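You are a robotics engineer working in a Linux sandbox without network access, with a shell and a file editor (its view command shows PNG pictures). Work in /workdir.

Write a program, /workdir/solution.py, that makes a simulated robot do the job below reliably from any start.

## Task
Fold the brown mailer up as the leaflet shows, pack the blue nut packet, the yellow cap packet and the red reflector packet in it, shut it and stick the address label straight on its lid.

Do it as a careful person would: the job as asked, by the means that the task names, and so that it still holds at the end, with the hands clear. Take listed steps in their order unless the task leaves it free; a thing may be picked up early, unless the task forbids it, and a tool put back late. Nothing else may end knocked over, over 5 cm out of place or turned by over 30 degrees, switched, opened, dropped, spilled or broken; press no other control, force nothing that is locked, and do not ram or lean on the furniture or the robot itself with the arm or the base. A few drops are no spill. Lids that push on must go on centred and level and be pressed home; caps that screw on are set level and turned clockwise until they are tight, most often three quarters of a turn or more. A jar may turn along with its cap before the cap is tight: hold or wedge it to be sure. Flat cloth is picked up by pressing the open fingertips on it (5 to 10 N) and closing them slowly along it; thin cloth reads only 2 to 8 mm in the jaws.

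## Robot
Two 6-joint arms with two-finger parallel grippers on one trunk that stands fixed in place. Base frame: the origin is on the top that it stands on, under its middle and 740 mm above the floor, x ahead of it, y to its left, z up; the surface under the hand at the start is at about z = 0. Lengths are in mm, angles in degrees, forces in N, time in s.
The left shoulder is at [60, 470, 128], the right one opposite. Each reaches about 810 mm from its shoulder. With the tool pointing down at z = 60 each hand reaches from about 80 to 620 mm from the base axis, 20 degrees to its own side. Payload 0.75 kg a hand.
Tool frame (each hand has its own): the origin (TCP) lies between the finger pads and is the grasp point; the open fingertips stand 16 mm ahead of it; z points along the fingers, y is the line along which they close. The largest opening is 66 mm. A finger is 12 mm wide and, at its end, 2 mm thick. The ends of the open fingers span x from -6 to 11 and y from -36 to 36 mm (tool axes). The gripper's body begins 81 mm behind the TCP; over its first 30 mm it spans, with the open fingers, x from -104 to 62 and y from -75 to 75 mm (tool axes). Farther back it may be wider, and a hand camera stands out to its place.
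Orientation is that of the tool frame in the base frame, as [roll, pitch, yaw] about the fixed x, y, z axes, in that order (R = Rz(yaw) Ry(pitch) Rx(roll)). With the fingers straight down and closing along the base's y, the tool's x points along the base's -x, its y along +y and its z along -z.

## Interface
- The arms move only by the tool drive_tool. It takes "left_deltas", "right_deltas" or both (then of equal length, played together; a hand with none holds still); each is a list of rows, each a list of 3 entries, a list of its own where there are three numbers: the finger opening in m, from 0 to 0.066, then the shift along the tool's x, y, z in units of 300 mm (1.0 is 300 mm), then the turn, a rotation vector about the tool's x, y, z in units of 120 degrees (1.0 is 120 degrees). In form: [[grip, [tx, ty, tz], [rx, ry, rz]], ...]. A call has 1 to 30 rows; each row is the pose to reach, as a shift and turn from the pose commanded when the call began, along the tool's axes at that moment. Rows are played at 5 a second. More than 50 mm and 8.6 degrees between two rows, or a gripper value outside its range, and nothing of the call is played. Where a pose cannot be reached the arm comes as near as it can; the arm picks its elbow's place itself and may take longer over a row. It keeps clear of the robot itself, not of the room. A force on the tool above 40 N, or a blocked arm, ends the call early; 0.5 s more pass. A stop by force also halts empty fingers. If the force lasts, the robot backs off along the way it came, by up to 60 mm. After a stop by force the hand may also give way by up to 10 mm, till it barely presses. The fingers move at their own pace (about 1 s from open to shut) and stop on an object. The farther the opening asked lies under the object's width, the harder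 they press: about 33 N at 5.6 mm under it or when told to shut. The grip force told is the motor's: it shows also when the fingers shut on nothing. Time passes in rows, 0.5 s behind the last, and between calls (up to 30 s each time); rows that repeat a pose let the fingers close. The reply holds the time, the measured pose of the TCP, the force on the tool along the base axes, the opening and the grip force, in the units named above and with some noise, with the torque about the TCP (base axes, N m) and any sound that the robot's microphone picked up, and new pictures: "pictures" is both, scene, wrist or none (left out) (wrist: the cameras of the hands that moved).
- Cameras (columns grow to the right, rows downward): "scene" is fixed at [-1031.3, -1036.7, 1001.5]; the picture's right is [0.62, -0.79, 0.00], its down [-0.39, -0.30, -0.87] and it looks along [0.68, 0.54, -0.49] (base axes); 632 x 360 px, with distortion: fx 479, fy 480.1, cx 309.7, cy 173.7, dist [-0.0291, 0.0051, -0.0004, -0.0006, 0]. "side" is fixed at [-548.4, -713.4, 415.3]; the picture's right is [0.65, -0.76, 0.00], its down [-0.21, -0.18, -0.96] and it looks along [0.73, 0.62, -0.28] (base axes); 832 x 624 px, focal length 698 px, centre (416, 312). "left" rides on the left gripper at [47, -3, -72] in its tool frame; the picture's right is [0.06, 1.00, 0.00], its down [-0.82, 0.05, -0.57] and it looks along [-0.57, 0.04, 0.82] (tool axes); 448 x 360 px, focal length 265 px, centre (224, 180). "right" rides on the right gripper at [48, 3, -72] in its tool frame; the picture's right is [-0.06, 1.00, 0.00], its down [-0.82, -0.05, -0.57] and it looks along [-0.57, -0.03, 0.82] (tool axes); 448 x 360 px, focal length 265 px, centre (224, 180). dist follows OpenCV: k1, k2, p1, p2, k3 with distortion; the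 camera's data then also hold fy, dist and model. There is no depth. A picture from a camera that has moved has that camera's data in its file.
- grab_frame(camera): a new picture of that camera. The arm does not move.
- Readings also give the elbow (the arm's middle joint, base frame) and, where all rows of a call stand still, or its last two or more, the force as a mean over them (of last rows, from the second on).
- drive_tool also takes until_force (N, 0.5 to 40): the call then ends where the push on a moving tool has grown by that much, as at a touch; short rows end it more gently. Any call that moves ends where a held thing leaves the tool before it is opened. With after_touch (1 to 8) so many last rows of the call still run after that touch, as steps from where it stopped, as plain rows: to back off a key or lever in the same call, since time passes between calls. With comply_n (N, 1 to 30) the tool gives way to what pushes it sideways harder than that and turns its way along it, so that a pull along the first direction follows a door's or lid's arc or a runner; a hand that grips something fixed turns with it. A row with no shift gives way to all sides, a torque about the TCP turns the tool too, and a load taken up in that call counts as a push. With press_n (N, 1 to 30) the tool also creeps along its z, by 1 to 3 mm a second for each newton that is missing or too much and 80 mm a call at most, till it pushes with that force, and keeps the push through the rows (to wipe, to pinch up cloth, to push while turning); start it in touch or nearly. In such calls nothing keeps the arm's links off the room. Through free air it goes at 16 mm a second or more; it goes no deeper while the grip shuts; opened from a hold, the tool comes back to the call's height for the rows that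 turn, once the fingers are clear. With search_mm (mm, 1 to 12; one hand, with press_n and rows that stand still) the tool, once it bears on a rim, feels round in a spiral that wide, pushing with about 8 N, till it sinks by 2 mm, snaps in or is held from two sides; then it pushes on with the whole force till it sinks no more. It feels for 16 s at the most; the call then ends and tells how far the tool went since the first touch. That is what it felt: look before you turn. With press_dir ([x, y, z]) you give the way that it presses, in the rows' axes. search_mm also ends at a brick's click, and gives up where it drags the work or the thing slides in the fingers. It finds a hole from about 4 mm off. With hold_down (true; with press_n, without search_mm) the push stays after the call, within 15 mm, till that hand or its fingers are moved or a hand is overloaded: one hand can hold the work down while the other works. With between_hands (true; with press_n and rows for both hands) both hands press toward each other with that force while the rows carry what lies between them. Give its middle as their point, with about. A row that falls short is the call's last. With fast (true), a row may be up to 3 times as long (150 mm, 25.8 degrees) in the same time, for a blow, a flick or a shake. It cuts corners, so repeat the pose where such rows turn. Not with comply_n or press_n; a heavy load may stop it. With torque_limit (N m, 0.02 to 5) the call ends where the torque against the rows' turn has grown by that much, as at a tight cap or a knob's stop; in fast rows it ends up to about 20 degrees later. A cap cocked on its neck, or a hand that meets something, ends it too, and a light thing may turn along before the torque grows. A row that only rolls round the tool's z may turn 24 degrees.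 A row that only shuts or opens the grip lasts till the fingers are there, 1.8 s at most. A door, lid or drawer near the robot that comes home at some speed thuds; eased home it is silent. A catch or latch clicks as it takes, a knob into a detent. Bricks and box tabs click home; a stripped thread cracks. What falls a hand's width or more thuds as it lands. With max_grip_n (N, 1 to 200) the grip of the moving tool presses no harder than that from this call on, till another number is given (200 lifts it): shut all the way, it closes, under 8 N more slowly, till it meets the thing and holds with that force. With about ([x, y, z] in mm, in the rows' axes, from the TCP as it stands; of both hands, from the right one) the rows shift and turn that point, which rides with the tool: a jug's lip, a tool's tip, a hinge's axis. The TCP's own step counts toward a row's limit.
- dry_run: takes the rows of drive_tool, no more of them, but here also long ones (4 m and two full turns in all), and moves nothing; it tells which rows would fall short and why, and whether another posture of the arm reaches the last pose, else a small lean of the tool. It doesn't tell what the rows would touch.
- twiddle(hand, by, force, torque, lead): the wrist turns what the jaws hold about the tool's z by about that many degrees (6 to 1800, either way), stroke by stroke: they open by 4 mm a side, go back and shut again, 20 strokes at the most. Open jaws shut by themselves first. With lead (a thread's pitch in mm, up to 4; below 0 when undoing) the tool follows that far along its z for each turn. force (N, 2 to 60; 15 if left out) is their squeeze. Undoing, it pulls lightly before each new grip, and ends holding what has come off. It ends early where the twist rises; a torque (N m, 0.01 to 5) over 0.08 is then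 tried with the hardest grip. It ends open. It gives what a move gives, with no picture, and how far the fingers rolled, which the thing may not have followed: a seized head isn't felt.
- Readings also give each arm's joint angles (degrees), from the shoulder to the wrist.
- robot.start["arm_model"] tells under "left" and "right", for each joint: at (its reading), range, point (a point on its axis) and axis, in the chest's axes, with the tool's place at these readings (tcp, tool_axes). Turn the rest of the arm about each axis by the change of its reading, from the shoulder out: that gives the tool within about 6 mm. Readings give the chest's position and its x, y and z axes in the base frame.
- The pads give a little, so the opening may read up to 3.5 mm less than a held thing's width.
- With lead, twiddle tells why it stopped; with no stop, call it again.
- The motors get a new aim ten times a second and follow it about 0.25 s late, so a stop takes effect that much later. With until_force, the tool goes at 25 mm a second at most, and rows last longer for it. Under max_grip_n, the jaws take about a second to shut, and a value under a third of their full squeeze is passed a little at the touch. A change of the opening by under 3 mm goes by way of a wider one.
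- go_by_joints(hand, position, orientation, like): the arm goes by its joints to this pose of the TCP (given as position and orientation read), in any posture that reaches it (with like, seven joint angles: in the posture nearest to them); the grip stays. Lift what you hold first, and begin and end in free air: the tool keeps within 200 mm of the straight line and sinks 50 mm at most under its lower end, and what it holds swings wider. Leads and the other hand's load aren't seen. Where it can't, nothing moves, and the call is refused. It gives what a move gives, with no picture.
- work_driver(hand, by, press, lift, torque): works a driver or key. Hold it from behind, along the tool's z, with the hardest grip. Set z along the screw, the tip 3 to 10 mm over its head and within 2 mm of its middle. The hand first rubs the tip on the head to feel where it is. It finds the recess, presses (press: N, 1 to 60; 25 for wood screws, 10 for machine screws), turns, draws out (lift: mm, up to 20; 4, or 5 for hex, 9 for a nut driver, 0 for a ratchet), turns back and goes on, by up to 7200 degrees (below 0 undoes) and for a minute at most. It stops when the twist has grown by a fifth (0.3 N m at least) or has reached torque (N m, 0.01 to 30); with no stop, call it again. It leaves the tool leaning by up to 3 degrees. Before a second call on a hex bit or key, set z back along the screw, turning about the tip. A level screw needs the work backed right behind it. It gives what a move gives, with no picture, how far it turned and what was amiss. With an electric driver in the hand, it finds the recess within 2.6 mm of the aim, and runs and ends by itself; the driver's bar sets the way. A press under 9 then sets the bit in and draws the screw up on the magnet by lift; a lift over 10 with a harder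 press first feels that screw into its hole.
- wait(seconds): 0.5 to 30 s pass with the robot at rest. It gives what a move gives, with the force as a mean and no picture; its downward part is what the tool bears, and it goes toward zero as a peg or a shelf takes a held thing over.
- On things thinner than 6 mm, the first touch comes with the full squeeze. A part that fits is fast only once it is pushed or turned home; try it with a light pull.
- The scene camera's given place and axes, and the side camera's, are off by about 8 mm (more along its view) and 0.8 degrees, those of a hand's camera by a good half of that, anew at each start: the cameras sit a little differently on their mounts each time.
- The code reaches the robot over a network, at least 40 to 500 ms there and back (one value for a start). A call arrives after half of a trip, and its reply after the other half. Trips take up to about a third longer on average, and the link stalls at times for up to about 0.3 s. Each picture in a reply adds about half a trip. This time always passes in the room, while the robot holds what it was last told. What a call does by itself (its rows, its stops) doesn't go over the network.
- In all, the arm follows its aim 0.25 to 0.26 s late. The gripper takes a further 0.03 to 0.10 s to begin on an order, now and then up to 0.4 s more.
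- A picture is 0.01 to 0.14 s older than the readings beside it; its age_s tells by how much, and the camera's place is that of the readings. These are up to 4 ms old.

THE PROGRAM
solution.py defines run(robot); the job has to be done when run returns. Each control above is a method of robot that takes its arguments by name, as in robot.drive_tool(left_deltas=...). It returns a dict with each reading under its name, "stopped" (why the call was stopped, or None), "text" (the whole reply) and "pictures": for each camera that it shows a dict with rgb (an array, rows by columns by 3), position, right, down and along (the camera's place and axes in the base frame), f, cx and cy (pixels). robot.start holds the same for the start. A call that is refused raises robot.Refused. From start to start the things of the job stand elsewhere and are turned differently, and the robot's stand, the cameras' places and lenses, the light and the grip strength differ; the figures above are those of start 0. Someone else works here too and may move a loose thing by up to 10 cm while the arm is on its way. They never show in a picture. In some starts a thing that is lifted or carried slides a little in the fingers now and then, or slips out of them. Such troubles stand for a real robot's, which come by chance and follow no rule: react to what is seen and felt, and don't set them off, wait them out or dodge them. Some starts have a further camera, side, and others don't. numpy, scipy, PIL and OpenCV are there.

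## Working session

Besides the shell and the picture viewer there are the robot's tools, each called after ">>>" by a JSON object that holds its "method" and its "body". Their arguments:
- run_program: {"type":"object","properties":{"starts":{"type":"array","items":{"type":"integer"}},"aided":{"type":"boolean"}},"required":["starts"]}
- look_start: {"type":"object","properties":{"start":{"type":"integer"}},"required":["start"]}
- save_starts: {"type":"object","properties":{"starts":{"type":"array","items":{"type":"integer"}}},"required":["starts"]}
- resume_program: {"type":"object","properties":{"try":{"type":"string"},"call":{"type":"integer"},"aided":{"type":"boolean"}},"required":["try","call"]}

Start 0 reads:
clock: 0.0
left_position: [288.1, 8.0, 220.8]
left_orientation: [179.2, -0.4, 179.7]
left_contact_force: [0.9, 0.6, 0.0]
left_torque: [-0.01, -0.01, -0.02]
left_finger_gap: 66.0
left_gripper_force: 0.1
left_joint angles: [63.7, 38.7, 0.0, 32.6, 0.0, 109.6, 63.4]
left_elbow: [163.9, 259.9, 325.0]
right_position: [375.4, -467.3, 285.1]
right_orientation: [180.0, -0.8, 179.9]
right_contact_force: [-0.7, 0.2, -0.5]
right_torque: [0.02, 0.01, -0.01]
right_finger_gap: 66.0
right_gripper_force: 0.1
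right_joint angles: [0.5, -7.0, 0.0, 87.1, 0.0, 100.8, 0.5]
right_elbow: [82.9, -470.2, 433.0]
chest position: [-0.1, 0.2, 127.9]
chest axes: [[1.0, 0.0004, 0.0], [-0.0004, 1.0, 0.0], [0.0, 0.0, 1.0]]
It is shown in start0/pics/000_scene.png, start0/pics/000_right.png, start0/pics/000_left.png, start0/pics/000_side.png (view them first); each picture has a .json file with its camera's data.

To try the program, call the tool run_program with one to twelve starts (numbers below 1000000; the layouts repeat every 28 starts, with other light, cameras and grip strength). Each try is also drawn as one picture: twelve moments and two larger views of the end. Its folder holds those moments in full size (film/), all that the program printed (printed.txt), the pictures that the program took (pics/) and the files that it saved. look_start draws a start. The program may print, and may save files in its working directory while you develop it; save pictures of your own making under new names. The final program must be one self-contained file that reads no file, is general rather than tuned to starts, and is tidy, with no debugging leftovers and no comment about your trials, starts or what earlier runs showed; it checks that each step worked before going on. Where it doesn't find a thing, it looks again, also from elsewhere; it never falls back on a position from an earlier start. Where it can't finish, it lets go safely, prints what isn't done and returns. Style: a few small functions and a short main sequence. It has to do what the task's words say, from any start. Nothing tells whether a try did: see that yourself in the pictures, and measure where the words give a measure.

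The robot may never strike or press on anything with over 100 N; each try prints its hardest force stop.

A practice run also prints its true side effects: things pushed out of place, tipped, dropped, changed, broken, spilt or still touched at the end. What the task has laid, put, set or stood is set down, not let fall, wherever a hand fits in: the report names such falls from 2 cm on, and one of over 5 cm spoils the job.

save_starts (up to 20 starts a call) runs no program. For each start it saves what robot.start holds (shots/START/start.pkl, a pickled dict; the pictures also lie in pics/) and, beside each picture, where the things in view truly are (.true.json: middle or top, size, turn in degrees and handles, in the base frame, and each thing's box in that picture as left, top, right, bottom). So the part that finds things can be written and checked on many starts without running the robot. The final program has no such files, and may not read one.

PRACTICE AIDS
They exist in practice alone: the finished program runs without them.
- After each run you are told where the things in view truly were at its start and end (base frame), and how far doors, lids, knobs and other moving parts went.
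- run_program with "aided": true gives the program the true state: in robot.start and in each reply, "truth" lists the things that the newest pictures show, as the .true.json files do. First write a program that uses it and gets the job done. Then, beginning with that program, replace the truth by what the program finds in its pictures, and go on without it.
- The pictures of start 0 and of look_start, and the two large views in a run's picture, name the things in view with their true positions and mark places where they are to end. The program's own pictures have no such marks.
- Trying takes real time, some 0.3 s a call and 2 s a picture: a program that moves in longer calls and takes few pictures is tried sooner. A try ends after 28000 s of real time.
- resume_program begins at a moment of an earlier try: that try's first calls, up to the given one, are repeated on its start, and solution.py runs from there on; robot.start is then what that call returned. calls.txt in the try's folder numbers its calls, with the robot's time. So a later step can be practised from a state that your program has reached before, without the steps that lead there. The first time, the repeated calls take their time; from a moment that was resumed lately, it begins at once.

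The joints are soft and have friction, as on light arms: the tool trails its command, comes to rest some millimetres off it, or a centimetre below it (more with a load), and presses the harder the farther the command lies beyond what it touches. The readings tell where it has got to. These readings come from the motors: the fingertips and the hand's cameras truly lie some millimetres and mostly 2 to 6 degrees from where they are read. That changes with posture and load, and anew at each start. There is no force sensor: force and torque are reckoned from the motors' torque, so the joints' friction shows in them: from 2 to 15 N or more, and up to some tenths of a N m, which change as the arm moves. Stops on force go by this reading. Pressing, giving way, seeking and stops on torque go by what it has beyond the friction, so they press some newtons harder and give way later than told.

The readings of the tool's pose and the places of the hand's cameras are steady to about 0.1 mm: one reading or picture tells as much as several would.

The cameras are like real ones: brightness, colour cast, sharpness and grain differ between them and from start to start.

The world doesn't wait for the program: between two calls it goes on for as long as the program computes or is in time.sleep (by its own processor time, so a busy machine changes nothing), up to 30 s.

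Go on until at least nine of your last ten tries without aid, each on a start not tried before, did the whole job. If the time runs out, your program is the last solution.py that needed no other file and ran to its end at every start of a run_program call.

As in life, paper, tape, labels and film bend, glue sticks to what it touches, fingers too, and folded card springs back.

```bash
cd /workdir; ls -laR . | head -50; for f in start0/pics/*.json; do echo $f; cat $f; echo; done; nproc; free -g; python3 -V; pip list 2>/dev/null
```

```text
.:
total 16
drwxr-xr-x  4 agent agent 4096 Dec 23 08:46 .
drwxr-xr-x 22 root  root  4096 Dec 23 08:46 ..
drwxr-xr-x  2 agent agent 4096 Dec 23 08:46 pics
drwxr-xr-x  3 agent agent 4096 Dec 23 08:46 start0

./pics:
total 8
drwxr-xr-x 2 agent agent 4096 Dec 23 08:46 .
drwxr-xr-x 4 agent agent 4096 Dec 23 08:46 ..

./start0:
total 12
drwxr-xr-x 3 agent agent 4096 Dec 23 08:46 .
drwxr-xr-x 4 agent agent 4096 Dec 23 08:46 ..
drwxr-xr-x 2 agent agent 4096 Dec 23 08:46 pics

./start0/pics:
total 1480
drwxr-xr-x 2 agent agent   4096 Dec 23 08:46 .
drwxr-xr-x 3 agent agent   4096 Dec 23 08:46 ..
-rw-r--r-- 1 agent agent    191 Jan  1  1970 000_left.json
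-rw-r--r-- 1 agent agent 195103 Jan  1  1970 000_left.png
-rw-r--r-- 1 agent agent    198 Jan  1  1970 000_right.json
-rw-r--r-- 1 agent agent 148639 Jan  1  1970 000_right.png
-rw-r--r-- 1 agent agent    279 Jan  1  1970 000_scene.json
-rw-r--r-- 1 agent agent 337340 Jan  1  1970 000_scene.png
-rw-r--r-- 1 agent agent    195 Jan  1  1970 000_side.json
-rw-r--r-- 1 agent agent 799005 Jan  1  1970 000_side.png
start0/pics/000_left.json
{"position": [241.2, 4.9, 292.9], "right": [-0.0563, 0.9983, 0.0145], "down": [0.8211, 0.038, 0.5696], "along": [0.5681, 0.044, -0.8218], "f": 264.7, "cx": 224.0, "cy": 180.0, "age_s": 0.037}
start0/pics/000_right.json
{"position": [328.6, -464.1, 357.8], "right": [0.0598, 0.9982, -0.0011], "down": [0.8248, -0.0488, 0.5633], "along": [0.5622, -0.0346, -0.8262], "f": 264.7, "cx": 224.0, "cy": 180.0, "age_s": 0.028}
start0/pics/000_scene.json
{"position": [-1031.3, -1036.7, 1001.5], "right": [0.6188, -0.7856, 0.0], "down": [-0.387, -0.3048, -0.8702], "along": [0.6836, 0.5385, -0.4927], "f": 479.0, "cx": 309.7, "cy": 173.7, "fy": 480.1, "dist": [-0.0291, 0.0051, -0.0004, -0.0006, 0], "model": "radial", "age_s": 0.065}
start0/pics/000_side.json
{"position": [-548.4, -713.4, 415.3], "right": [0.6489, -0.7608, 0.0], "down": [-0.2134, -0.182, -0.9598], "along": [0.7303, 0.6229, -0.2805], "f": 697.6, "cx": 416.0, "cy": 312.0, "age_s": 0.07}
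2
               total        used        free      shared  buff/cache   available
Mem:               3           0           3           0           0           3
Swap:              0           0           0
Python 3.13.15
```

View /workdir/start0/pics/000_scene.png

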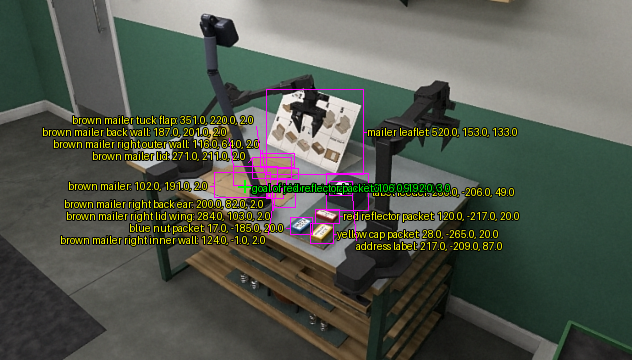

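View /workdir/start0/pics/000_side.png

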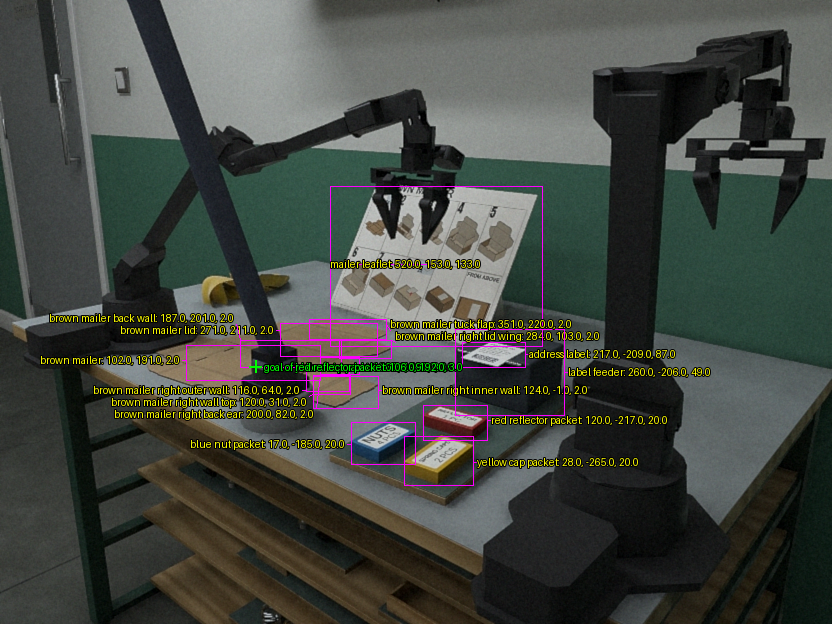

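View /workdir/start0/pics/000_left.png

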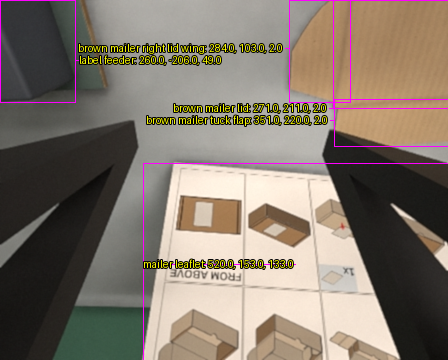

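View /workdir/start0/pics/000_right.png

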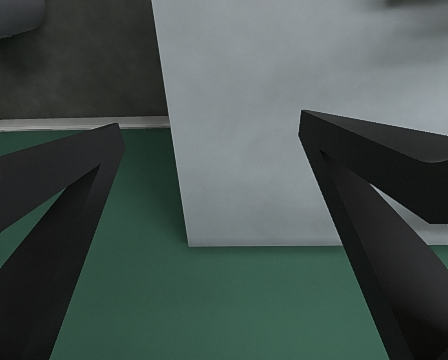

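>>> {"method": "save_starts", "body": {"starts": [0,1,2,3,4,5,6,7,8,9,10,11,12,13,14,15,16,17,18,19]}}

```text
shots/0: start.pkl, pics/000_scene.true.json, pics/000_right.true.json, pics/000_left.true.json, pics/000_side.true.json
shots/1: start.pkl, pics/000_scene.true.json, pics/000_right.true.json, pics/000_left.true.json, pics/000_side.true.json
shots/2: start.pkl, pics/000_scene.true.json, pics/000_right.true.json, pics/000_left.true.json, pics/000_side.true.json
shots/3: start.pkl, pics/000_scene.true.json, pics/000_right.true.json, pics/000_left.true.json, pics/000_side.true.json
shots/4: start.pkl, pics/000_scene.true.json, pics/000_right.true.json, pics/000_left.true.json, pics/000_side.true.json
shots/5: start.pkl, pics/000_scene.true.json, pics/000_right.true.json, pics/000_left.true.json, pics/000_side.true.json
shots/6: start.pkl, pics/000_scene.true.json, pics/000_right.true.json, pics/000_left.true.json, pics/000_side.true.json
shots/7: start.pkl, pics/000_scene.true.json, pics/000_right.true.json, pics/000_left.true.json, pics/000_side.true.json
shots/8: start.pkl, pics/000_scene.true.json, pics/000_right.true.json, pics/000_left.true.json, pics/000_side.true.json
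shots/9: start.pkl, pics/000_scene.true.json, pics/000_right.true.json, pics/000_left.true.json, pics/000_side.true.json
shots/10: start.pkl, pics/000_scene.true.json, pics/000_right.true.json, pics/000_left.true.json, pics/000_side.true.json
shots/11: start.pkl, pics/000_scene.true.json, pics/000_right.true.json, pics/000_left.true.json, pics/000_side.true.json
shots/12: start.pkl, pics/000_scene.true.json, pics/000_right.true.json, pics/000_left.true.json, pics/000_side.true.json
shots/13: start.pkl, pics/000_scene.true.json, pics/000_right.true.json, pics/000_left.true.json, pics/000_side.true.json
shots/14: start.pkl, pics/000_scene.true.json, pics/000_right.true.json, pics/000_left.true.json, pics/000_side.true.json
shots/15: start.pkl, pics/000_scene.true.json, pics/000_right.true.json, pics/000_left.true.json, pics/000_side.true.json
shots/16: start.pkl, pics/000_scene.true.json, pics/000_right.true.json, pics/000_left.true.json, pics/000_side.true.json
shots/17: start.pkl, pics/000_scene.true.json, pics/000_right.true.json, pics/000_left.true.json, pics/000_side.true.json
shots/18: start.pkl, pics/000_scene.true.json, pics/000_right.true.json, pics/000_left.true.json, pics/000_side.true.json
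shots/19: start.pkl, pics/000_scene.true.json, pics/000_right.true.json, pics/000_left.true.json, pics/000_side.true.json
```

>>> {"method": "save_starts", "body": {"starts": [20,21,22,23,24,25,26,27]}}

```text
shots/20: start.pkl, pics/000_scene.true.json, pics/000_right.true.json, pics/000_left.true.json, pics/000_side.true.json
shots/21: start.pkl, pics/000_scene.true.json, pics/000_right.true.json, pics/000_left.true.json, pics/000_side.true.json
shots/22: start.pkl, pics/000_scene.true.json, pics/000_right.true.json, pics/000_left.true.json, pics/000_side.true.json
shots/23: start.pkl, pics/000_scene.true.json, pics/000_right.true.json, pics/000_left.true.json, pics/000_side.true.json
shots/24: start.pkl, pics/000_scene.true.json, pics/000_right.true.json, pics/000_left.true.json, pics/000_side.true.json
shots/25: start.pkl, pics/000_scene.true.json, pics/000_right.true.json, pics/000_left.true.json, pics/000_side.true.json
shots/26: start.pkl, pics/000_scene.true.json, pics/000_right.true.json, pics/000_left.true.json, pics/000_side.true.json
shots/27: start.pkl, pics/000_scene.true.json, pics/000_right.true.json, pics/000_left.true.json, pics/000_side.true.json
```

```bash
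cd /workdir; ls shots/0 shots/0/pics; python3 -c "
import json,pickle
for c in ['scene','side','left']:
    d=json.load(open(f'shots/0/pics/000_{c}.true.json'))
    print(c, type(d))
    if isinstance(d,list):
        for e in d: print(e)
    else:
        for k,v in d.items(): print(k,v)
s=pickle.load(open('shots/0/start.pkl','rb'))
for k,v in s.items():
    if k!='pictures': print(k,':',v)
for k,v in s['pictures'].items(): print(k,{a:(b if a!='rgb' else b.shape) for a,b in v.items()})
"; python3 -c "import numpy, scipy, cv2, PIL; print(numpy.__version__, scipy.__version__, cv2.__version__, PIL.__version__)"; python3 -c "import matplotlib; print(matplotlib.__version__)"; python3 -c "import mujoco"; which gcc g++
```

```text
shots/0:
pics
start.pkl

shots/0/pics:
000_left.json
000_left.png
000_left.true.json
000_right.json
000_right.png
000_right.true.json
000_scene.json
000_scene.png
000_scene.true.json
000_side.json
000_side.png
000_side.true.json
scene <class 'dict'>
time_s 0.0
things [{'name': 'brown mailer', 'centre': [102.0, 191.0, 2.0], 'size': [196.0, 113.0, 3.0], 'yaw': -83.0, 'tilt': 0, 'foot_top_z': [0.0, 3.0], 'box': [214, 172, 270, 197]}, {'name': 'blue nut packet', 'centre': [17.0, -185.0, 20.0], 'size': [70.0, 45.0, 16.0], 'yaw': 3.0, 'tilt': 0, 'foot_top_z': [12.0, 28.0], 'box': [290, 217, 312, 234]}, {'name': 'brown mailer inside', 'top': [106.0, 192.0, 3.0], 'size': [152.0, 86.0], 'yaw': -83.0}, {'name': 'yellow cap packet', 'centre': [28.0, -265.0, 20.0], 'size': [80.0, 46.0, 16.0], 'yaw': 7.0, 'tilt': 0, 'foot_top_z': [12.0, 28.0], 'box': [310, 223, 333, 243]}, {'name': 'red reflector packet', 'centre': [120.0, -217.0, 20.0], 'size': [75.0, 40.0, 16.0], 'yaw': -83.0, 'tilt': 0, 'foot_top_z': [12.0, 28.0], 'box': [315, 209, 339, 223]}, {'name': 'address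 label', 'centre': [217.0, -209.0, 87.0], 'size': [56.0, 80.0, 0.0], 'yaw': -85.0, 'tilt': 0, 'foot_top_z': [86.0, 88.0], 'box': [329, 181, 352, 195]}, {'name': 'brown mailer right lid wing', 'centre': [284.0, 103.0, 2.0], 'handles': [[298.0, 84.0, 2.0]], 'moves': 'turns', 'axis': [-0.99, -0.12, 0.0], 'pivot': [279.0, 124.0, 2.0], 'now': 0.0, 'shut_open': [90.0, 0.0], 'box': [277, 168, 298, 179]}, {'name': 'brown mailer right back ear', 'centre': [200.0, 82.0, 2.0], 'handles': [[198.0, 62.0, 2.0]], 'moves': 'turns', 'axis': [-0.99, -0.12, 0.0], 'pivot': [199.0, 107.0, 2.0], 'now': 0.0, 'shut_open': [90.0, 0.0], 'box': [270, 179, 286, 188]}, {'name': 'brown mailer right inner wall', 'centre': [124.0, -1.0, 2.0], 'handles': [[126.0, -22.0, 2.0]], 'moves': 'turns', 'axis': [-0.99, -0.12, 0.0], 'pivot': [121.0, 28.0, 2.0], 'now': 0.0, 'shut_open': [90.0, 0.0], 'box': [272, 190, 295, 207]}, {'name': 'label feeder', 'centre': [260.0, -206.0, 49.0], 'size': [120.0, 118.0, 75.0], 'yaw': -85.0, 'tilt': 0, 'foot_top_z': [12.0, 87.0], 'box': [326, 173, 368, 210]}, {'name': 'brown mailer right wall top', 'centre': [120.0, 31.0, 2.0], 'moves': 'turns', 'axis': [-0.99, -0.12, 0.0], 'pivot': [120.0, 35.0, 2.0], 'now': 0.0, 'shut_open': [90.0, 0.0]}, {'name': 'brown mailer right outer wall', 'centre': [116.0, 64.0, 2.0], 'moves': 'turns', 'axis': [-0.99, -0.12, 0.0], 'pivot': [113.0, 94.0, 2.0], 'now': -0.0, 'shut_open': [90.0, 0.0], 'box': [266, 185, 283, 198]}, {'name': 'brown mailer lid', 'centre': [271.0, 211.0, 2.0], 'moves': 'turns', 'axis': [0.12, -0.99, 0.0], 'pivot': [216.0, 205.0, 2.0], 'now': -0.0, 'shut_open': [90.0, 0.0], 'box': [252, 157, 291, 178]}, {'name': 'mailer leaflet', 'centre': [520.0, 153.0, 133.0], 'size': [420.0, 193.0, 265.0], 'yaw': -94.0, 'tilt': 0, 'foot_top_z':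 [0.0, 265.0], 'box': [266, 89, 363, 174]}, {'name': 'brown mailer back wall', 'centre': [187.0, 201.0, 2.0], 'moves': 'turns', 'axis': [0.12, -0.99, 0.0], 'pivot': [158.0, 198.0, 2.0], 'now': -0.0, 'shut_open': [90.0, 0.0], 'box': [233, 166, 277, 185]}, {'name': 'brown mailer tuck flap', 'centre': [351.0, 220.0, 2.0], 'handles': [[369.0, 223.0, 2.0]], 'moves': 'turns', 'axis': [0.12, -0.99, 0.0], 'pivot': [325.0, 217.0, 2.0], 'now': -0.0, 'shut_open': [90.0, 0.0], 'box': [260, 153, 294, 167]}]
side <class 'dict'>
time_s 0.0
things [{'name': 'brown mailer', 'centre': [102.0, 191.0, 2.0], 'size': [196.0, 113.0, 3.0], 'yaw': -83.0, 'tilt': 0, 'foot_top_z': [0.0, 3.0], 'box': [186, 345, 320, 380]}, {'name': 'blue nut packet', 'centre': [17.0, -185.0, 20.0], 'size': [70.0, 45.0, 16.0], 'yaw': 3.0, 'tilt': 0, 'foot_top_z': [12.0, 28.0], 'box': [351, 422, 415, 464]}, {'name': 'brown mailer inside', 'top': [106.0, 192.0, 3.0], 'size': [152.0, 86.0], 'yaw': -83.0}, {'name': 'yellow cap packet', 'centre': [28.0, -265.0, 20.0], 'size': [80.0, 46.0, 16.0], 'yaw': 7.0, 'tilt': 0, 'foot_top_z': [12.0, 28.0], 'box': [404, 436, 473, 485]}, {'name': 'red reflector packet', 'centre': [120.0, -217.0, 20.0], 'size': [75.0, 40.0, 16.0], 'yaw': -83.0, 'tilt': 0, 'foot_top_z': [12.0, 28.0], 'box': [423, 405, 487, 440]}, {'name': 'address label', 'centre': [217.0, -209.0, 87.0], 'size': [56.0, 80.0, 0.0], 'yaw': -85.0, 'tilt': 0, 'foot_top_z': [86.0, 88.0], 'box': [462, 342, 525, 367]}, {'name': 'brown mailer right lid wing', 'centre': [284.0, 103.0, 2.0], 'handles': [[298.0, 84.0, 2.0]], 'moves': 'turns', 'axis': [-0.99, -0.12, 0.0], 'pivot': [279.0, 124.0, 2.0], 'now': 0.0, 'shut_open': [90.0, 0.0], 'box': [339, 340, 391, 358]}, {'name': 'brown mailer right back ear', 'centre': [200.0, 82.0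, 2.0], 'handles': [[198.0, 62.0, 2.0]], 'moves': 'turns', 'axis': [-0.99, -0.12, 0.0], 'pivot': [199.0, 107.0, 2.0], 'now': 0.0, 'shut_open': [90.0, 0.0], 'box': [320, 357, 359, 374]}, {'name': 'brown mailer right inner wall', 'centre': [124.0, -1.0, 2.0], 'handles': [[126.0, -22.0, 2.0]], 'moves': 'turns', 'axis': [-0.99, -0.12, 0.0], 'pivot': [121.0, 28.0, 2.0], 'now': 0.0, 'shut_open': [90.0, 0.0], 'box': [313, 376, 378, 408]}, {'name': 'label feeder', 'centre': [260.0, -206.0, 49.0], 'size': [120.0, 118.0, 75.0], 'yaw': -85.0, 'tilt': 0, 'foot_top_z': [12.0, 87.0], 'box': [455, 329, 564, 415]}, {'name': 'brown mailer right wall top', 'centre': [120.0, 31.0, 2.0], 'moves': 'turns', 'axis': [-0.99, -0.12, 0.0], 'pivot': [120.0, 35.0, 2.0], 'now': 0.0, 'shut_open': [90.0, 0.0], 'box': [313, 375, 350, 394]}, {'name': 'brown mailer right outer wall', 'centre': [116.0, 64.0, 2.0], 'moves': 'turns', 'axis': [-0.99, -0.12, 0.0], 'pivot': [113.0, 94.0, 2.0], 'now': -0.0, 'shut_open': [90.0, 0.0], 'box': [306, 367, 349, 391]}, {'name': 'brown mailer lid', 'centre': [271.0, 211.0, 2.0], 'moves': 'turns', 'axis': [0.12, -0.99, 0.0], 'pivot': [216.0, 205.0, 2.0], 'now': -0.0, 'shut_open': [90.0, 0.0], 'box': [280, 323, 377, 356]}, {'name': 'mailer leaflet', 'centre': [520.0, 153.0, 133.0], 'size': [420.0, 193.0, 265.0], 'yaw': -94.0, 'tilt': 0, 'foot_top_z': [0.0, 265.0], 'box': [330, 186, 542, 346]}, {'name': 'brown mailer back wall', 'centre': [187.0, 201.0, 2.0], 'moves': 'turns', 'axis': [0.12, -0.99, 0.0], 'pivot': [158.0, 198.0, 2.0], 'now': -0.0, 'shut_open': [90.0, 0.0], 'box': [240, 340, 341, 367]}, {'name': 'brown mailer tuck flap', 'centre': [351.0, 220.0, 2.0], 'handles': [[369.0, 223.0, 2.0]], 'moves': 'turns', 'axis': [0.12, -0.99, 0.0], 'pivot': [325.0, 217.0, 2.0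], 'now': -0.0, 'shut_open': [90.0, 0.0], 'box': [309, 319, 386, 339]}]
left <class 'dict'>
time_s 0.0
things [{'name': 'brown mailer', 'centre': [102.0, 191.0, 2.0], 'size': [196.0, 113.0, 3.0], 'yaw': -83.0, 'tilt': 0, 'foot_top_z': [0.0, 3.0]}, {'name': 'blue nut packet', 'centre': [17.0, -185.0, 20.0], 'size': [70.0, 45.0, 16.0], 'yaw': 3.0, 'tilt': 0, 'foot_top_z': [12.0, 28.0]}, {'name': 'brown mailer inside', 'top': [106.0, 192.0, 3.0], 'size': [152.0, 86.0], 'yaw': -83.0}, {'name': 'yellow cap packet', 'centre': [28.0, -265.0, 20.0], 'size': [80.0, 46.0, 16.0], 'yaw': 7.0, 'tilt': 0, 'foot_top_z': [12.0, 28.0]}, {'name': 'red reflector packet', 'centre': [120.0, -217.0, 20.0], 'size': [75.0, 40.0, 16.0], 'yaw': -83.0, 'tilt': 0, 'foot_top_z': [12.0, 28.0]}, {'name': 'address label', 'centre': [217.0, -209.0, 87.0], 'size': [56.0, 80.0, 0.0], 'yaw': -85.0, 'tilt': 0, 'foot_top_z': [86.0, 88.0]}, {'name': 'brown mailer right lid wing', 'centre': [284.0, 103.0, 2.0], 'handles': [[298.0, 84.0, 2.0]], 'moves': 'turns', 'axis': [-0.99, -0.12, 0.0], 'pivot': [279.0, 124.0, 2.0], 'now': 0.0, 'shut_open': [90.0, 0.0], 'box': [289, 0, 350, 102]}, {'name': 'brown mailer right back ear', 'centre': [200.0, 82.0, 2.0], 'handles': [[198.0, 62.0, 2.0]], 'moves': 'turns', 'axis': [-0.99, -0.12, 0.0], 'pivot': [199.0, 107.0, 2.0], 'now': 0.0, 'shut_open': [90.0, 0.0]}, {'name': 'brown mailer right inner wall', 'centre': [124.0, -1.0, 2.0], 'handles': [[126.0, -22.0, 2.0]], 'moves': 'turns', 'axis': [-0.99, -0.12, 0.0], 'pivot': [121.0, 28.0, 2.0], 'now': 0.0, 'shut_open': [90.0, 0.0]}, {'name': 'label feeder', 'centre': [260.0, -206.0, 49.0], 'size': [120.0, 118.0, 75.0], 'yaw': -85.0, 'tilt': 0, 'foot_top_z': [12.0, 87.0], 'box': [0, 0, 75, 102]}, {'name': 'brown mailer right wall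 top', 'centre': [120.0, 31.0, 2.0], 'moves': 'turns', 'axis': [-0.99, -0.12, 0.0], 'pivot': [120.0, 35.0, 2.0], 'now': 0.0, 'shut_open': [90.0, 0.0]}, {'name': 'brown mailer right outer wall', 'centre': [116.0, 64.0, 2.0], 'moves': 'turns', 'axis': [-0.99, -0.12, 0.0], 'pivot': [113.0, 94.0, 2.0], 'now': -0.0, 'shut_open': [90.0, 0.0]}, {'name': 'brown mailer lid', 'centre': [271.0, 211.0, 2.0], 'moves': 'turns', 'axis': [0.12, -0.99, 0.0], 'pivot': [216.0, 205.0, 2.0], 'now': -0.0, 'shut_open': [90.0, 0.0], 'box': [333, 0, 448, 108]}, {'name': 'mailer leaflet', 'centre': [520.0, 153.0, 133.0], 'size': [420.0, 193.0, 265.0], 'yaw': -94.0, 'tilt': 0, 'foot_top_z': [0.0, 265.0], 'box': [143, 163, 448, 360]}, {'name': 'brown mailer back wall', 'centre': [187.0, 201.0, 2.0], 'moves': 'turns', 'axis': [0.12, -0.99, 0.0], 'pivot': [158.0, 198.0, 2.0], 'now': -0.0, 'shut_open': [90.0, 0.0]}, {'name': 'brown mailer tuck flap', 'centre': [351.0, 220.0, 2.0], 'handles': [[369.0, 223.0, 2.0]], 'moves': 'turns', 'axis': [0.12, -0.99, 0.0], 'pivot': [325.0, 217.0, 2.0], 'now': -0.0, 'shut_open': [90.0, 0.0], 'box': [334, 99, 448, 146]}]
stopped : None
text : clock: 0.0
left_position: [288.1, 8.0, 220.8]
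left_orientation: [179.2, -0.4, 179.7]
left_contact_force: [0.9, 0.6, 0.0]
left_torque: [-0.01, -0.01, -0.02]
left_finger_gap: 66.0
left_gripper_force: 0.1
left_joint angles: [63.7, 38.7, 0.0, 32.6, 0.0, 109.6, 63.4]
left_elbow: [163.9, 259.9, 325.0]
right_position: [375.4, -467.3, 285.1]
right_orientation: [180.0, -0.8, 179.9]
right_contact_force: [-0.7, 0.2, -0.5]
right_torque: [0.02, 0.01, -0.01]
right_finger_gap: 66.0
right_gripper_force: 0.1
right_joint angles: [0.5, -7.0, 0.0, 87.1, 0.0, 100.8, 0.5]
right_elbow: [82.9, -470.2, 433.0]
chest position: [-0.1, 0.2, 127.9]
chest axes: [[1.0, 0.0004, 0.0], [-0.0004, 1.0, 0.0], [0.0, 0.0, 1.0]]
clock : 0.0
left_position : [288.1, 8.0, 220.8]
left_orientation : [179.2, -0.4, 179.7]
left_contact_force : [0.9, 0.6, 0.0]
left_torque : [-0.01, -0.01, -0.02]
left_finger_gap : 66.0
left_gripper_force : 0.1
left_joint angles : [63.7, 38.7, 0.0, 32.6, 0.0, 109.6, 63.4]
left_elbow : [163.9, 259.9, 325.0]
right_position : [375.4, -467.3, 285.1]
right_orientation : [180.0, -0.8, 179.9]
right_contact_force : [-0.7, 0.2, -0.5]
right_torque : [0.02, 0.01, -0.01]
right_finger_gap : 66.0
right_gripper_force : 0.1
right_joint angles : [0.5, -7.0, 0.0, 87.1, 0.0, 100.8, 0.5]
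right_elbow : [82.9, -470.2, 433.0]
chest position : [-0.1, 0.2, 127.9]
chest axes : [[1.0, 0.0004, 0.0], [-0.0004, 1.0, 0.0], [0.0, 0.0, 1.0]]
arm_model : {'left': {'at': [63.72, 38.75, 0.0, 32.61, 0.04, 109.6, 63.4], 'range': [[-175.0, 175.0], [-104.0, 70.0], [0.0, 0.0], [2.0, 178.0], [-175.0, 175.0], [-105.0, 126.0], [-175.0, 175.0]], 'point': [[60.0, 470.0, -48.0], [60.0, 470.0, 0.0], [60.0, 470.0, 0.0], [163.7, 260.0, 196.7], [247.6, 90.1, 260.7], [289.6, 5.1, 292.6], [288.8, 6.7, 187.9]], 'axis': [[0.0, 0.0, -1.0], [0.8966, 0.4428, 0.0], [0.0, 0.0, 0.0], [0.8966, 0.4428, 0.0], [-0.4196, 0.8496, -0.3197], [0.8967, 0.4426, -0.0006], [0.0079, -0.0147, 0.9999]], 'slides': [False, False, False, False, False, False, False], 'tcp': [288.1, 8.1, 92.9], 'tool_axes': [[-1.0, 0.0049, 0.0072], [0.005, 0.9999, 0.0146], [-0.0071, 0.0146, -0.9999]]}, 'right': {'at': [0.46, -6.99, 0.0, 87.09, 0.01, 100.75, 0.51], 'range': [[-175.0, 175.0], [-104.0, 70.0], [0.0, 0.0], [2.0, 178.0], [-175.0, 175.0], [-105.0, 126.0], [-175.0, 175.0]], 'point': [[60.0, -470.0, -48.0], [60.0, -470.0, 0.0], [60.0, -470.0, 0.0], [82.6, -469.8, 305.1], [279.6, -468.2, 339.4], [378.1, -467.4, 356.6], [376.5, -467.4, 251.9]], 'axis': [[0.0, 0.0, 1.0], [-0.008, 1.0, 0.0], [0.0, 0.0, 0.0], [-0.008, 1.0, 0.0], [0.9851, 0.0079, 0.172], [-0.0081, 1.0, 0.0002], [-0.0148, 0.0, -0.9999]], 'slides': [False, False, False, False, False, False, False], 'tcp': [375.2, -467.4, 156.9], 'tool_axes': [[-0.9999, 0.0016, 0.014], [0.0016, 1.0, 0.0], [-0.014, 0.0, -0.9999]]}}
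scene {'position': array([-1031.3, -1036.7,  1001.5]), 'right': array([ 0.6188, -0.7856,  0.    ]), 'down': array([-0.387 , -0.3048, -0.8702]), 'along': array([ 0.6836,  0.5385, -0.4927]), 'f': 479.0, 'cx': 309.7, 'cy': 173.7, 'fy': 480.1, 'dist': array([-0.0291,  0.0051, -0.0004, -0.0006,  0.    ]), 'model': 'radial', 'age_s': 0.065, 'rgb': (360, 632, 3)}
right {'position': array([ 328.6, -464.1,  357.8]), 'right': array([ 0.0598,  0.9982, -0.0011]), 'down': array([ 0.8248, -0.0488,  0.5633]), 'along': array([ 0.5622, -0.0346, -0.8262]), 'f': 264.7, 'cx': 224.0, 'cy': 180.0, 'age_s': 0.028, 'rgb': (360, 448, 3)}
left {'position': array([241.2,   4.9, 292.9]), 'right': array([-0.0563,  0.9983,  0.0145]), 'down': array([0.8211, 0.038 , 0.5696]), 'along': array([ 0.5681,  0.044 , -0.8218]), 'f': 264.7, 'cx': 224.0, 'cy': 180.0, 'age_s': 0.037, 'rgb': (360, 448, 3)}
side {'position': array([-548.4, -713.4,  415.3]), 'right': array([ 0.6489, -0.7608,  0.    ]), 'down': array([-0.2134, -0.182 , -0.9598]), 'along': array([ 0.7303,  0.6229, -0.2805]), 'f': 697.6, 'cx': 416.0, 'cy': 312.0, 'age_s': 0.07, 'rgb': (624, 832, 3)}
2.3.5 1.16.1 4.12.0 12.3.0Traceback (most recent call last):
  File "<string>", line 1, in <module>
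    import matplotlib; print(matplotlib.__version__)
    ^^^^^^^^^^^^^^^^^
ModuleNotFoundError: No module named 'matplotlib'
which: no gcc in (/usr/local/sbin:/usr/local/bin:/usr/sbin:/usr/bin:/sbin:/bin)
which: no g++ in (/usr/local/sbin:/usr/local/bin:/usr/sbin:/usr/bin:/sbin:/bin)
```

```bash
cd /workdir; cat > tab.py <<'E'
import json,pickle
for s in range(28):
    th={t['name']:t for t in json.load(open(f'shots/{s}/pics/000_scene.true.json'))['things']}
    st=pickle.load(open(f'shots/{s}/start.pkl','rb'))
    def f(n):
        t=th.get(n)
        if not t: return 'none'
        return '%4d,%4d,%4d'%(t['centre'][0],t['centre'][1],t['yaw'])
    print(s,'M',f('brown mailer'),th['brown mailer']['size'],'B',f('blue nut packet'),'Y',f('yellow cap packet'),'R',f('red reflector packet'),'L',f('address label'),'F',f('label feeder'),'lf',f('mailer leaflet'),list(st['pictures']), st['left_position'],st['right_position'])
names=set()
for s in range(28):
    for c in ['scene','side','left','right']:
        try:
            for t in json.load(open(f'shots/{s}/pics/000_{c}.true.json'))['things']: names.add(t['name'])
        except FileNotFoundError: pass
print(names)
E
python3 tab.py
python3 -c "
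from PIL import Image
ims=[Image.open(f'shots/{s}/pics/000_side.png') for s in range(1,5)]
W=Image.new('RGB',(832*2,624*2))
for i,m in enumerate(ims): W.paste(m,((i%2)*832,(i//2)*624))
W.save('pics/m.png')
"
```

```text
0 M  102, 191, -83 [196.0, 113.0, 3.0] B   17,-185,   3 Y   28,-265,   7 R  120,-217, -83 L  217,-209, -85 F  260,-206, -85 lf  520, 153, -94 ['scene', 'right', 'left', 'side'] [288.1, 8.0, 220.8] [375.4, -467.3, 285.1]
1 M  115, 213, -82 [196.0, 113.0, 3.0] B   14,-118,  -3 Y   17,-198,   1 R  113,-160, -89 L  211,-163, -91 F  254,-164, -91 lf  502, 171, -89 ['scene', 'right', 'left', 'side'] [370.8, 190.5, 222.5] [334.2, -112.1, 221.8]
2 M  106, 217, -89 [196.0, 113.0, 3.0] B   33,-126,  -6 Y   33,-206,  -2 R  130,-173, -92 L  228,-180, -94 F  271,-183, -94 lf  489, 218, -84 ['scene', 'right', 'left', 'side'] [338.6, 99.1, 242.9] [313.2, -161.9, 251.5]
3 M  120, 162, -72 [196.0, 113.0, 3.0] B   72,-148, -20 Y   52,-226, -16 R  155,-217,-106 L  248,-247,-108 F  289,-261,-108 lf none ['scene', 'right', 'left', 'side'] [289.0, 0.4, 220.8] [293.0, -298.4, 327.3]
4 M   84, 196,-106 [196.0, 113.0, 3.0] B   33,-176,  -4 Y   35,-256,   0 R  132,-219, -90 L  230,-222, -92 F  272,-224, -92 lf  503, 124, -90 ['scene', 'right', 'left', 'side'] [395.1, 469.3, 203.4] [379.3, -456.6, 310.8]
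5 M   56, 177, -97 [196.0, 113.0, 3.0] B   20,-139,  -1 Y   27,-218,   3 R  121,-177, -87 L  219,-175, -89 F  262,-174, -89 lf  510, 162, -98 ['scene', 'right', 'left', 'side'] [287.9, 20.0, 221.0] [430.4, -412.8, 223.3]
6 M  107, 201, -83 [196.0, 113.0, 3.0] B   62,-165, -11 Y   55,-245,  -7 R  155,-220, -97 L  252,-235, -99 F  294,-242, -99 lf  515, 214, -79 ['scene', 'right', 'left', 'side'] [287.9, 12.6, 221.6] [292.5, -299.2, 337.8]
7 M   76, 183,-108 [196.0, 113.0, 3.0] B   31,-175,   4 Y   45,-254,   8 R  135,-204, -82 L  232,-193, -84 F  275,-188, -84 lf  527, 193, -87 ['scene', 'right', 'left', 'side'] [287.1, 21.7, 221.4] [336.2, -328.2, 313.1]
8 M   78, 177,-108 [196.0, 113.0, 3.0] B   37,-170, -15 Y   24,-249, -11 R  126,-231,-101 L  221,-253,-103 F  263,-262,-103 lf  520, 124, -92 ['scene', 'right', 'left', 'side'] [395.4, 471.0, 237.8] [245.1, -379.0, 245.5]
9 M   65, 182, -64 [196.0, 113.0, 3.0] B   53,-115,  -3 Y   56,-195,   1 R  152,-158, -89 L  250,-160, -91 F  293,-162, -91 lf  531, 179, -77 ['scene', 'right', 'left', 'side'] [276.3, 83.3, 274.2] [361.4, -208.0, 222.7]
10 M   60, 219,-120 [196.0, 113.0, 3.0] B   45,-132,   1 Y   55,-211,   5 R  147,-165, -85 L  245,-160, -87 F  288,-157, -87 lf  493, 217, -76 ['scene', 'right', 'left', 'side'] [319.4, 149.9, 255.1] [264.9, -115.3, 277.2]
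11 M  103, 177,-128 [196.0, 113.0, 3.0] B   49,-169,  -7 Y   47,-249,  -3 R  145,-217, -93 L  243,-226, -95 F  286,-229, -95 lf  507, 129, -99 ['scene', 'right', 'left', 'side'] [395.5, 469.8, 203.6] [308.4, -283.4, 332.7]
12 M   78, 215,-111 [196.0, 113.0, 3.0] B   22,-144,  -2 Y   28,-224,   2 R  122,-183, -88 L  220,-182, -90 F  263,-182, -90 lf  501, 186, -75 ['scene', 'right', 'left', 'side'] [331.0, 120.4, 221.8] [369.4, -276.0, 223.3]
13 M  118, 184, -68 [196.0, 113.0, 3.0] B    8,-140,   0 Y   16,-219,   4 R  110,-176, -86 L  208,-173, -88 F  251,-171, -88 lf none ['scene', 'right', 'left', 'side'] [279.8, 70.1, 275.2] [346.0, -233.3, 223.4]
14 M   64, 181,-107 [196.0, 113.0, 3.0] B   20,-151,  -8 Y   17,-231,  -4 R  116,-201, -94 L  213,-211, -96 F  256,-215, -96 lf  492, 103, -95 ['scene', 'right', 'left', 'side'] [288.8, 1.7, 220.5] [280.9, -310.8, 350.8]
15 M   64, 214, -79 [196.0, 113.0, 3.0] B    6,-176,   2 Y   16,-255,   6 R  109,-209, -84 L  207,-203, -86 F  249,-200, -86 lf  523, 127, -93 ['scene', 'right', 'left', 'side'] [350.5, 33.5, 221.3] [273.5, -224.2, 304.2]
16 M   86, 177,-108 [196.0, 113.0, 3.0] B   29,-156, -10 Y   23,-236,  -6 R  122,-209, -96 L  219,-223, -98 F  262,-228, -98 lf  505, 216, -99 ['scene', 'right', 'left', 'side'] [288.3, 0.9, 220.8] [307.2, -283.8, 312.5]
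17 M   66, 217, -97 [196.0, 113.0, 3.0] B   33,-160,  -4 Y   35,-240,   0 R  131,-204, -90 L  229,-207, -92 F  272,-209, -92 lf  504, 257, -95 ['scene', 'right', 'left', 'side'] [349.6, 49.2, 220.8] [336.9, -246.8, 271.5]
18 M   95, 166, -77 [196.0, 113.0, 3.0] B    6,-112,  -3 Y    9,-192,   1 R  105,-155, -89 L  202,-157, -91 F  245,-158, -91 lf  530, 142,-108 ['scene', 'right', 'left', 'side'] [346.3, 64.1, 221.1] [403.9, -288.4, 223.3]
19 M  121, 184,-118 [196.0, 113.0, 3.0] B   27,-123, -12 Y   18,-202,  -8 R  119,-179, -98 L  215,-196,-100 F  258,-203,-100 lf  533, 189, -76 ['scene', 'right', 'left', 'side'] [282.4, 55.7, 268.9] [285.6, -208.1, 299.9]
20 M   44, 206, -78 [196.0, 113.0, 3.0] B   41,-117, -13 Y   32,-197,  -9 R  132,-175, -99 L  229,-193,-101 F  271,-201,-101 lf  510, 157, -91 ['scene', 'right', 'left', 'side'] [338.0, 99.4, 222.0] [305.4, -176.8, 269.1]
21 M  106, 168, -86 [196.0, 113.0, 3.0] B   36,-116,  -3 Y   40,-196,   1 R  135,-158, -89 L  233,-159, -91 F  276,-160, -91 lf  506, 239, -89 ['scene', 'right', 'left', 'side'] [337.8, 99.8, 221.6] [363.1, -204.9, 222.5]
22 M  107, 211,-106 [196.0, 113.0, 3.0] B   41,-157,  -3 Y   44,-238,   1 R  140,-199, -89 L  238,-201, -91 F  281,-202, -91 lf  522, 177, -75 ['scene', 'right', 'left', 'side'] [347.6, 59.7, 221.0] [318.9, -270.6, 286.4]
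23 M   64, 218,-106 [196.0, 113.0, 3.0] B   17,-168,  -5 Y   18,-249,  -1 R  115,-213, -91 L  213,-218, -93 F  256,-220, -93 lf  519, 156, -91 ['scene', 'right', 'left', 'side'] [288.0, 5.0, 221.0] [376.0, -322.8, 223.3]
24 M   91, 179,-117 [196.0, 113.0, 3.0] B   17,-122,  -2 Y   22,-202,   2 R  117,-162, -88 L  215,-162, -90 F  258,-162, -90 lf  511, 155, -78 ['scene', 'right', 'left', 'side'] [349.7, 44.8, 220.9] [359.7, -211.5, 222.9]
25 M  108, 187,-127 [196.0, 113.0, 3.0] B   31,-138,  -1 Y   38,-217,   3 R  132,-175, -87 L  230,-173, -89 F  273,-172, -89 lf  533, 185,-100 ['scene', 'right', 'left', 'side'] [341.9, 85.3, 243.3] [333.2, -251.7, 259.7]
26 M  104, 212,-115 [196.0, 113.0, 3.0] B   24,-176,  -4 Y   26,-257,   0 R  122,-220, -90 L  220,-224, -92 F  263,-226, -92 lf  515, 115,-102 ['scene', 'right', 'left', 'side'] [288.5, -0.4, 220.6] [309.0, -281.3, 266.7]
27 M   58, 210, -91 [196.0, 113.0, 3.0] B   13,-183,  -7 Y   11,-263,  -3 R  109,-232, -93 L  207,-240, -95 F  250,-244, -95 lf  500, 100, -97 ['scene', 'right', 'left', 'side'] [396.5, 469.8, 282.5] [391.7, -437.8, 288.0]
{'brown mailer', 'brown mailer right wall top', 'brown mailer lid', 'brown mailer left lid wing', 'brown mailer tuck flap', 'blue nut packet', 'red reflector packet', 'mailer leaflet', 'brown mailer left outer wall', 'spares board', 'brown mailer left back ear', 'address label', 'brown mailer left front ear', 'brown mailer right back ear', 'brown mailer back wall', 'brown mailer left wall top', 'brown mailer right inner wall', 'brown mailer right outer wall', 'brown mailer right lid wing', 'brown mailer inside', 'yellow cap packet', 'label feeder', 'brown mailer right front ear', 'brown mailer left inner wall', 'yellow cloth'}
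```

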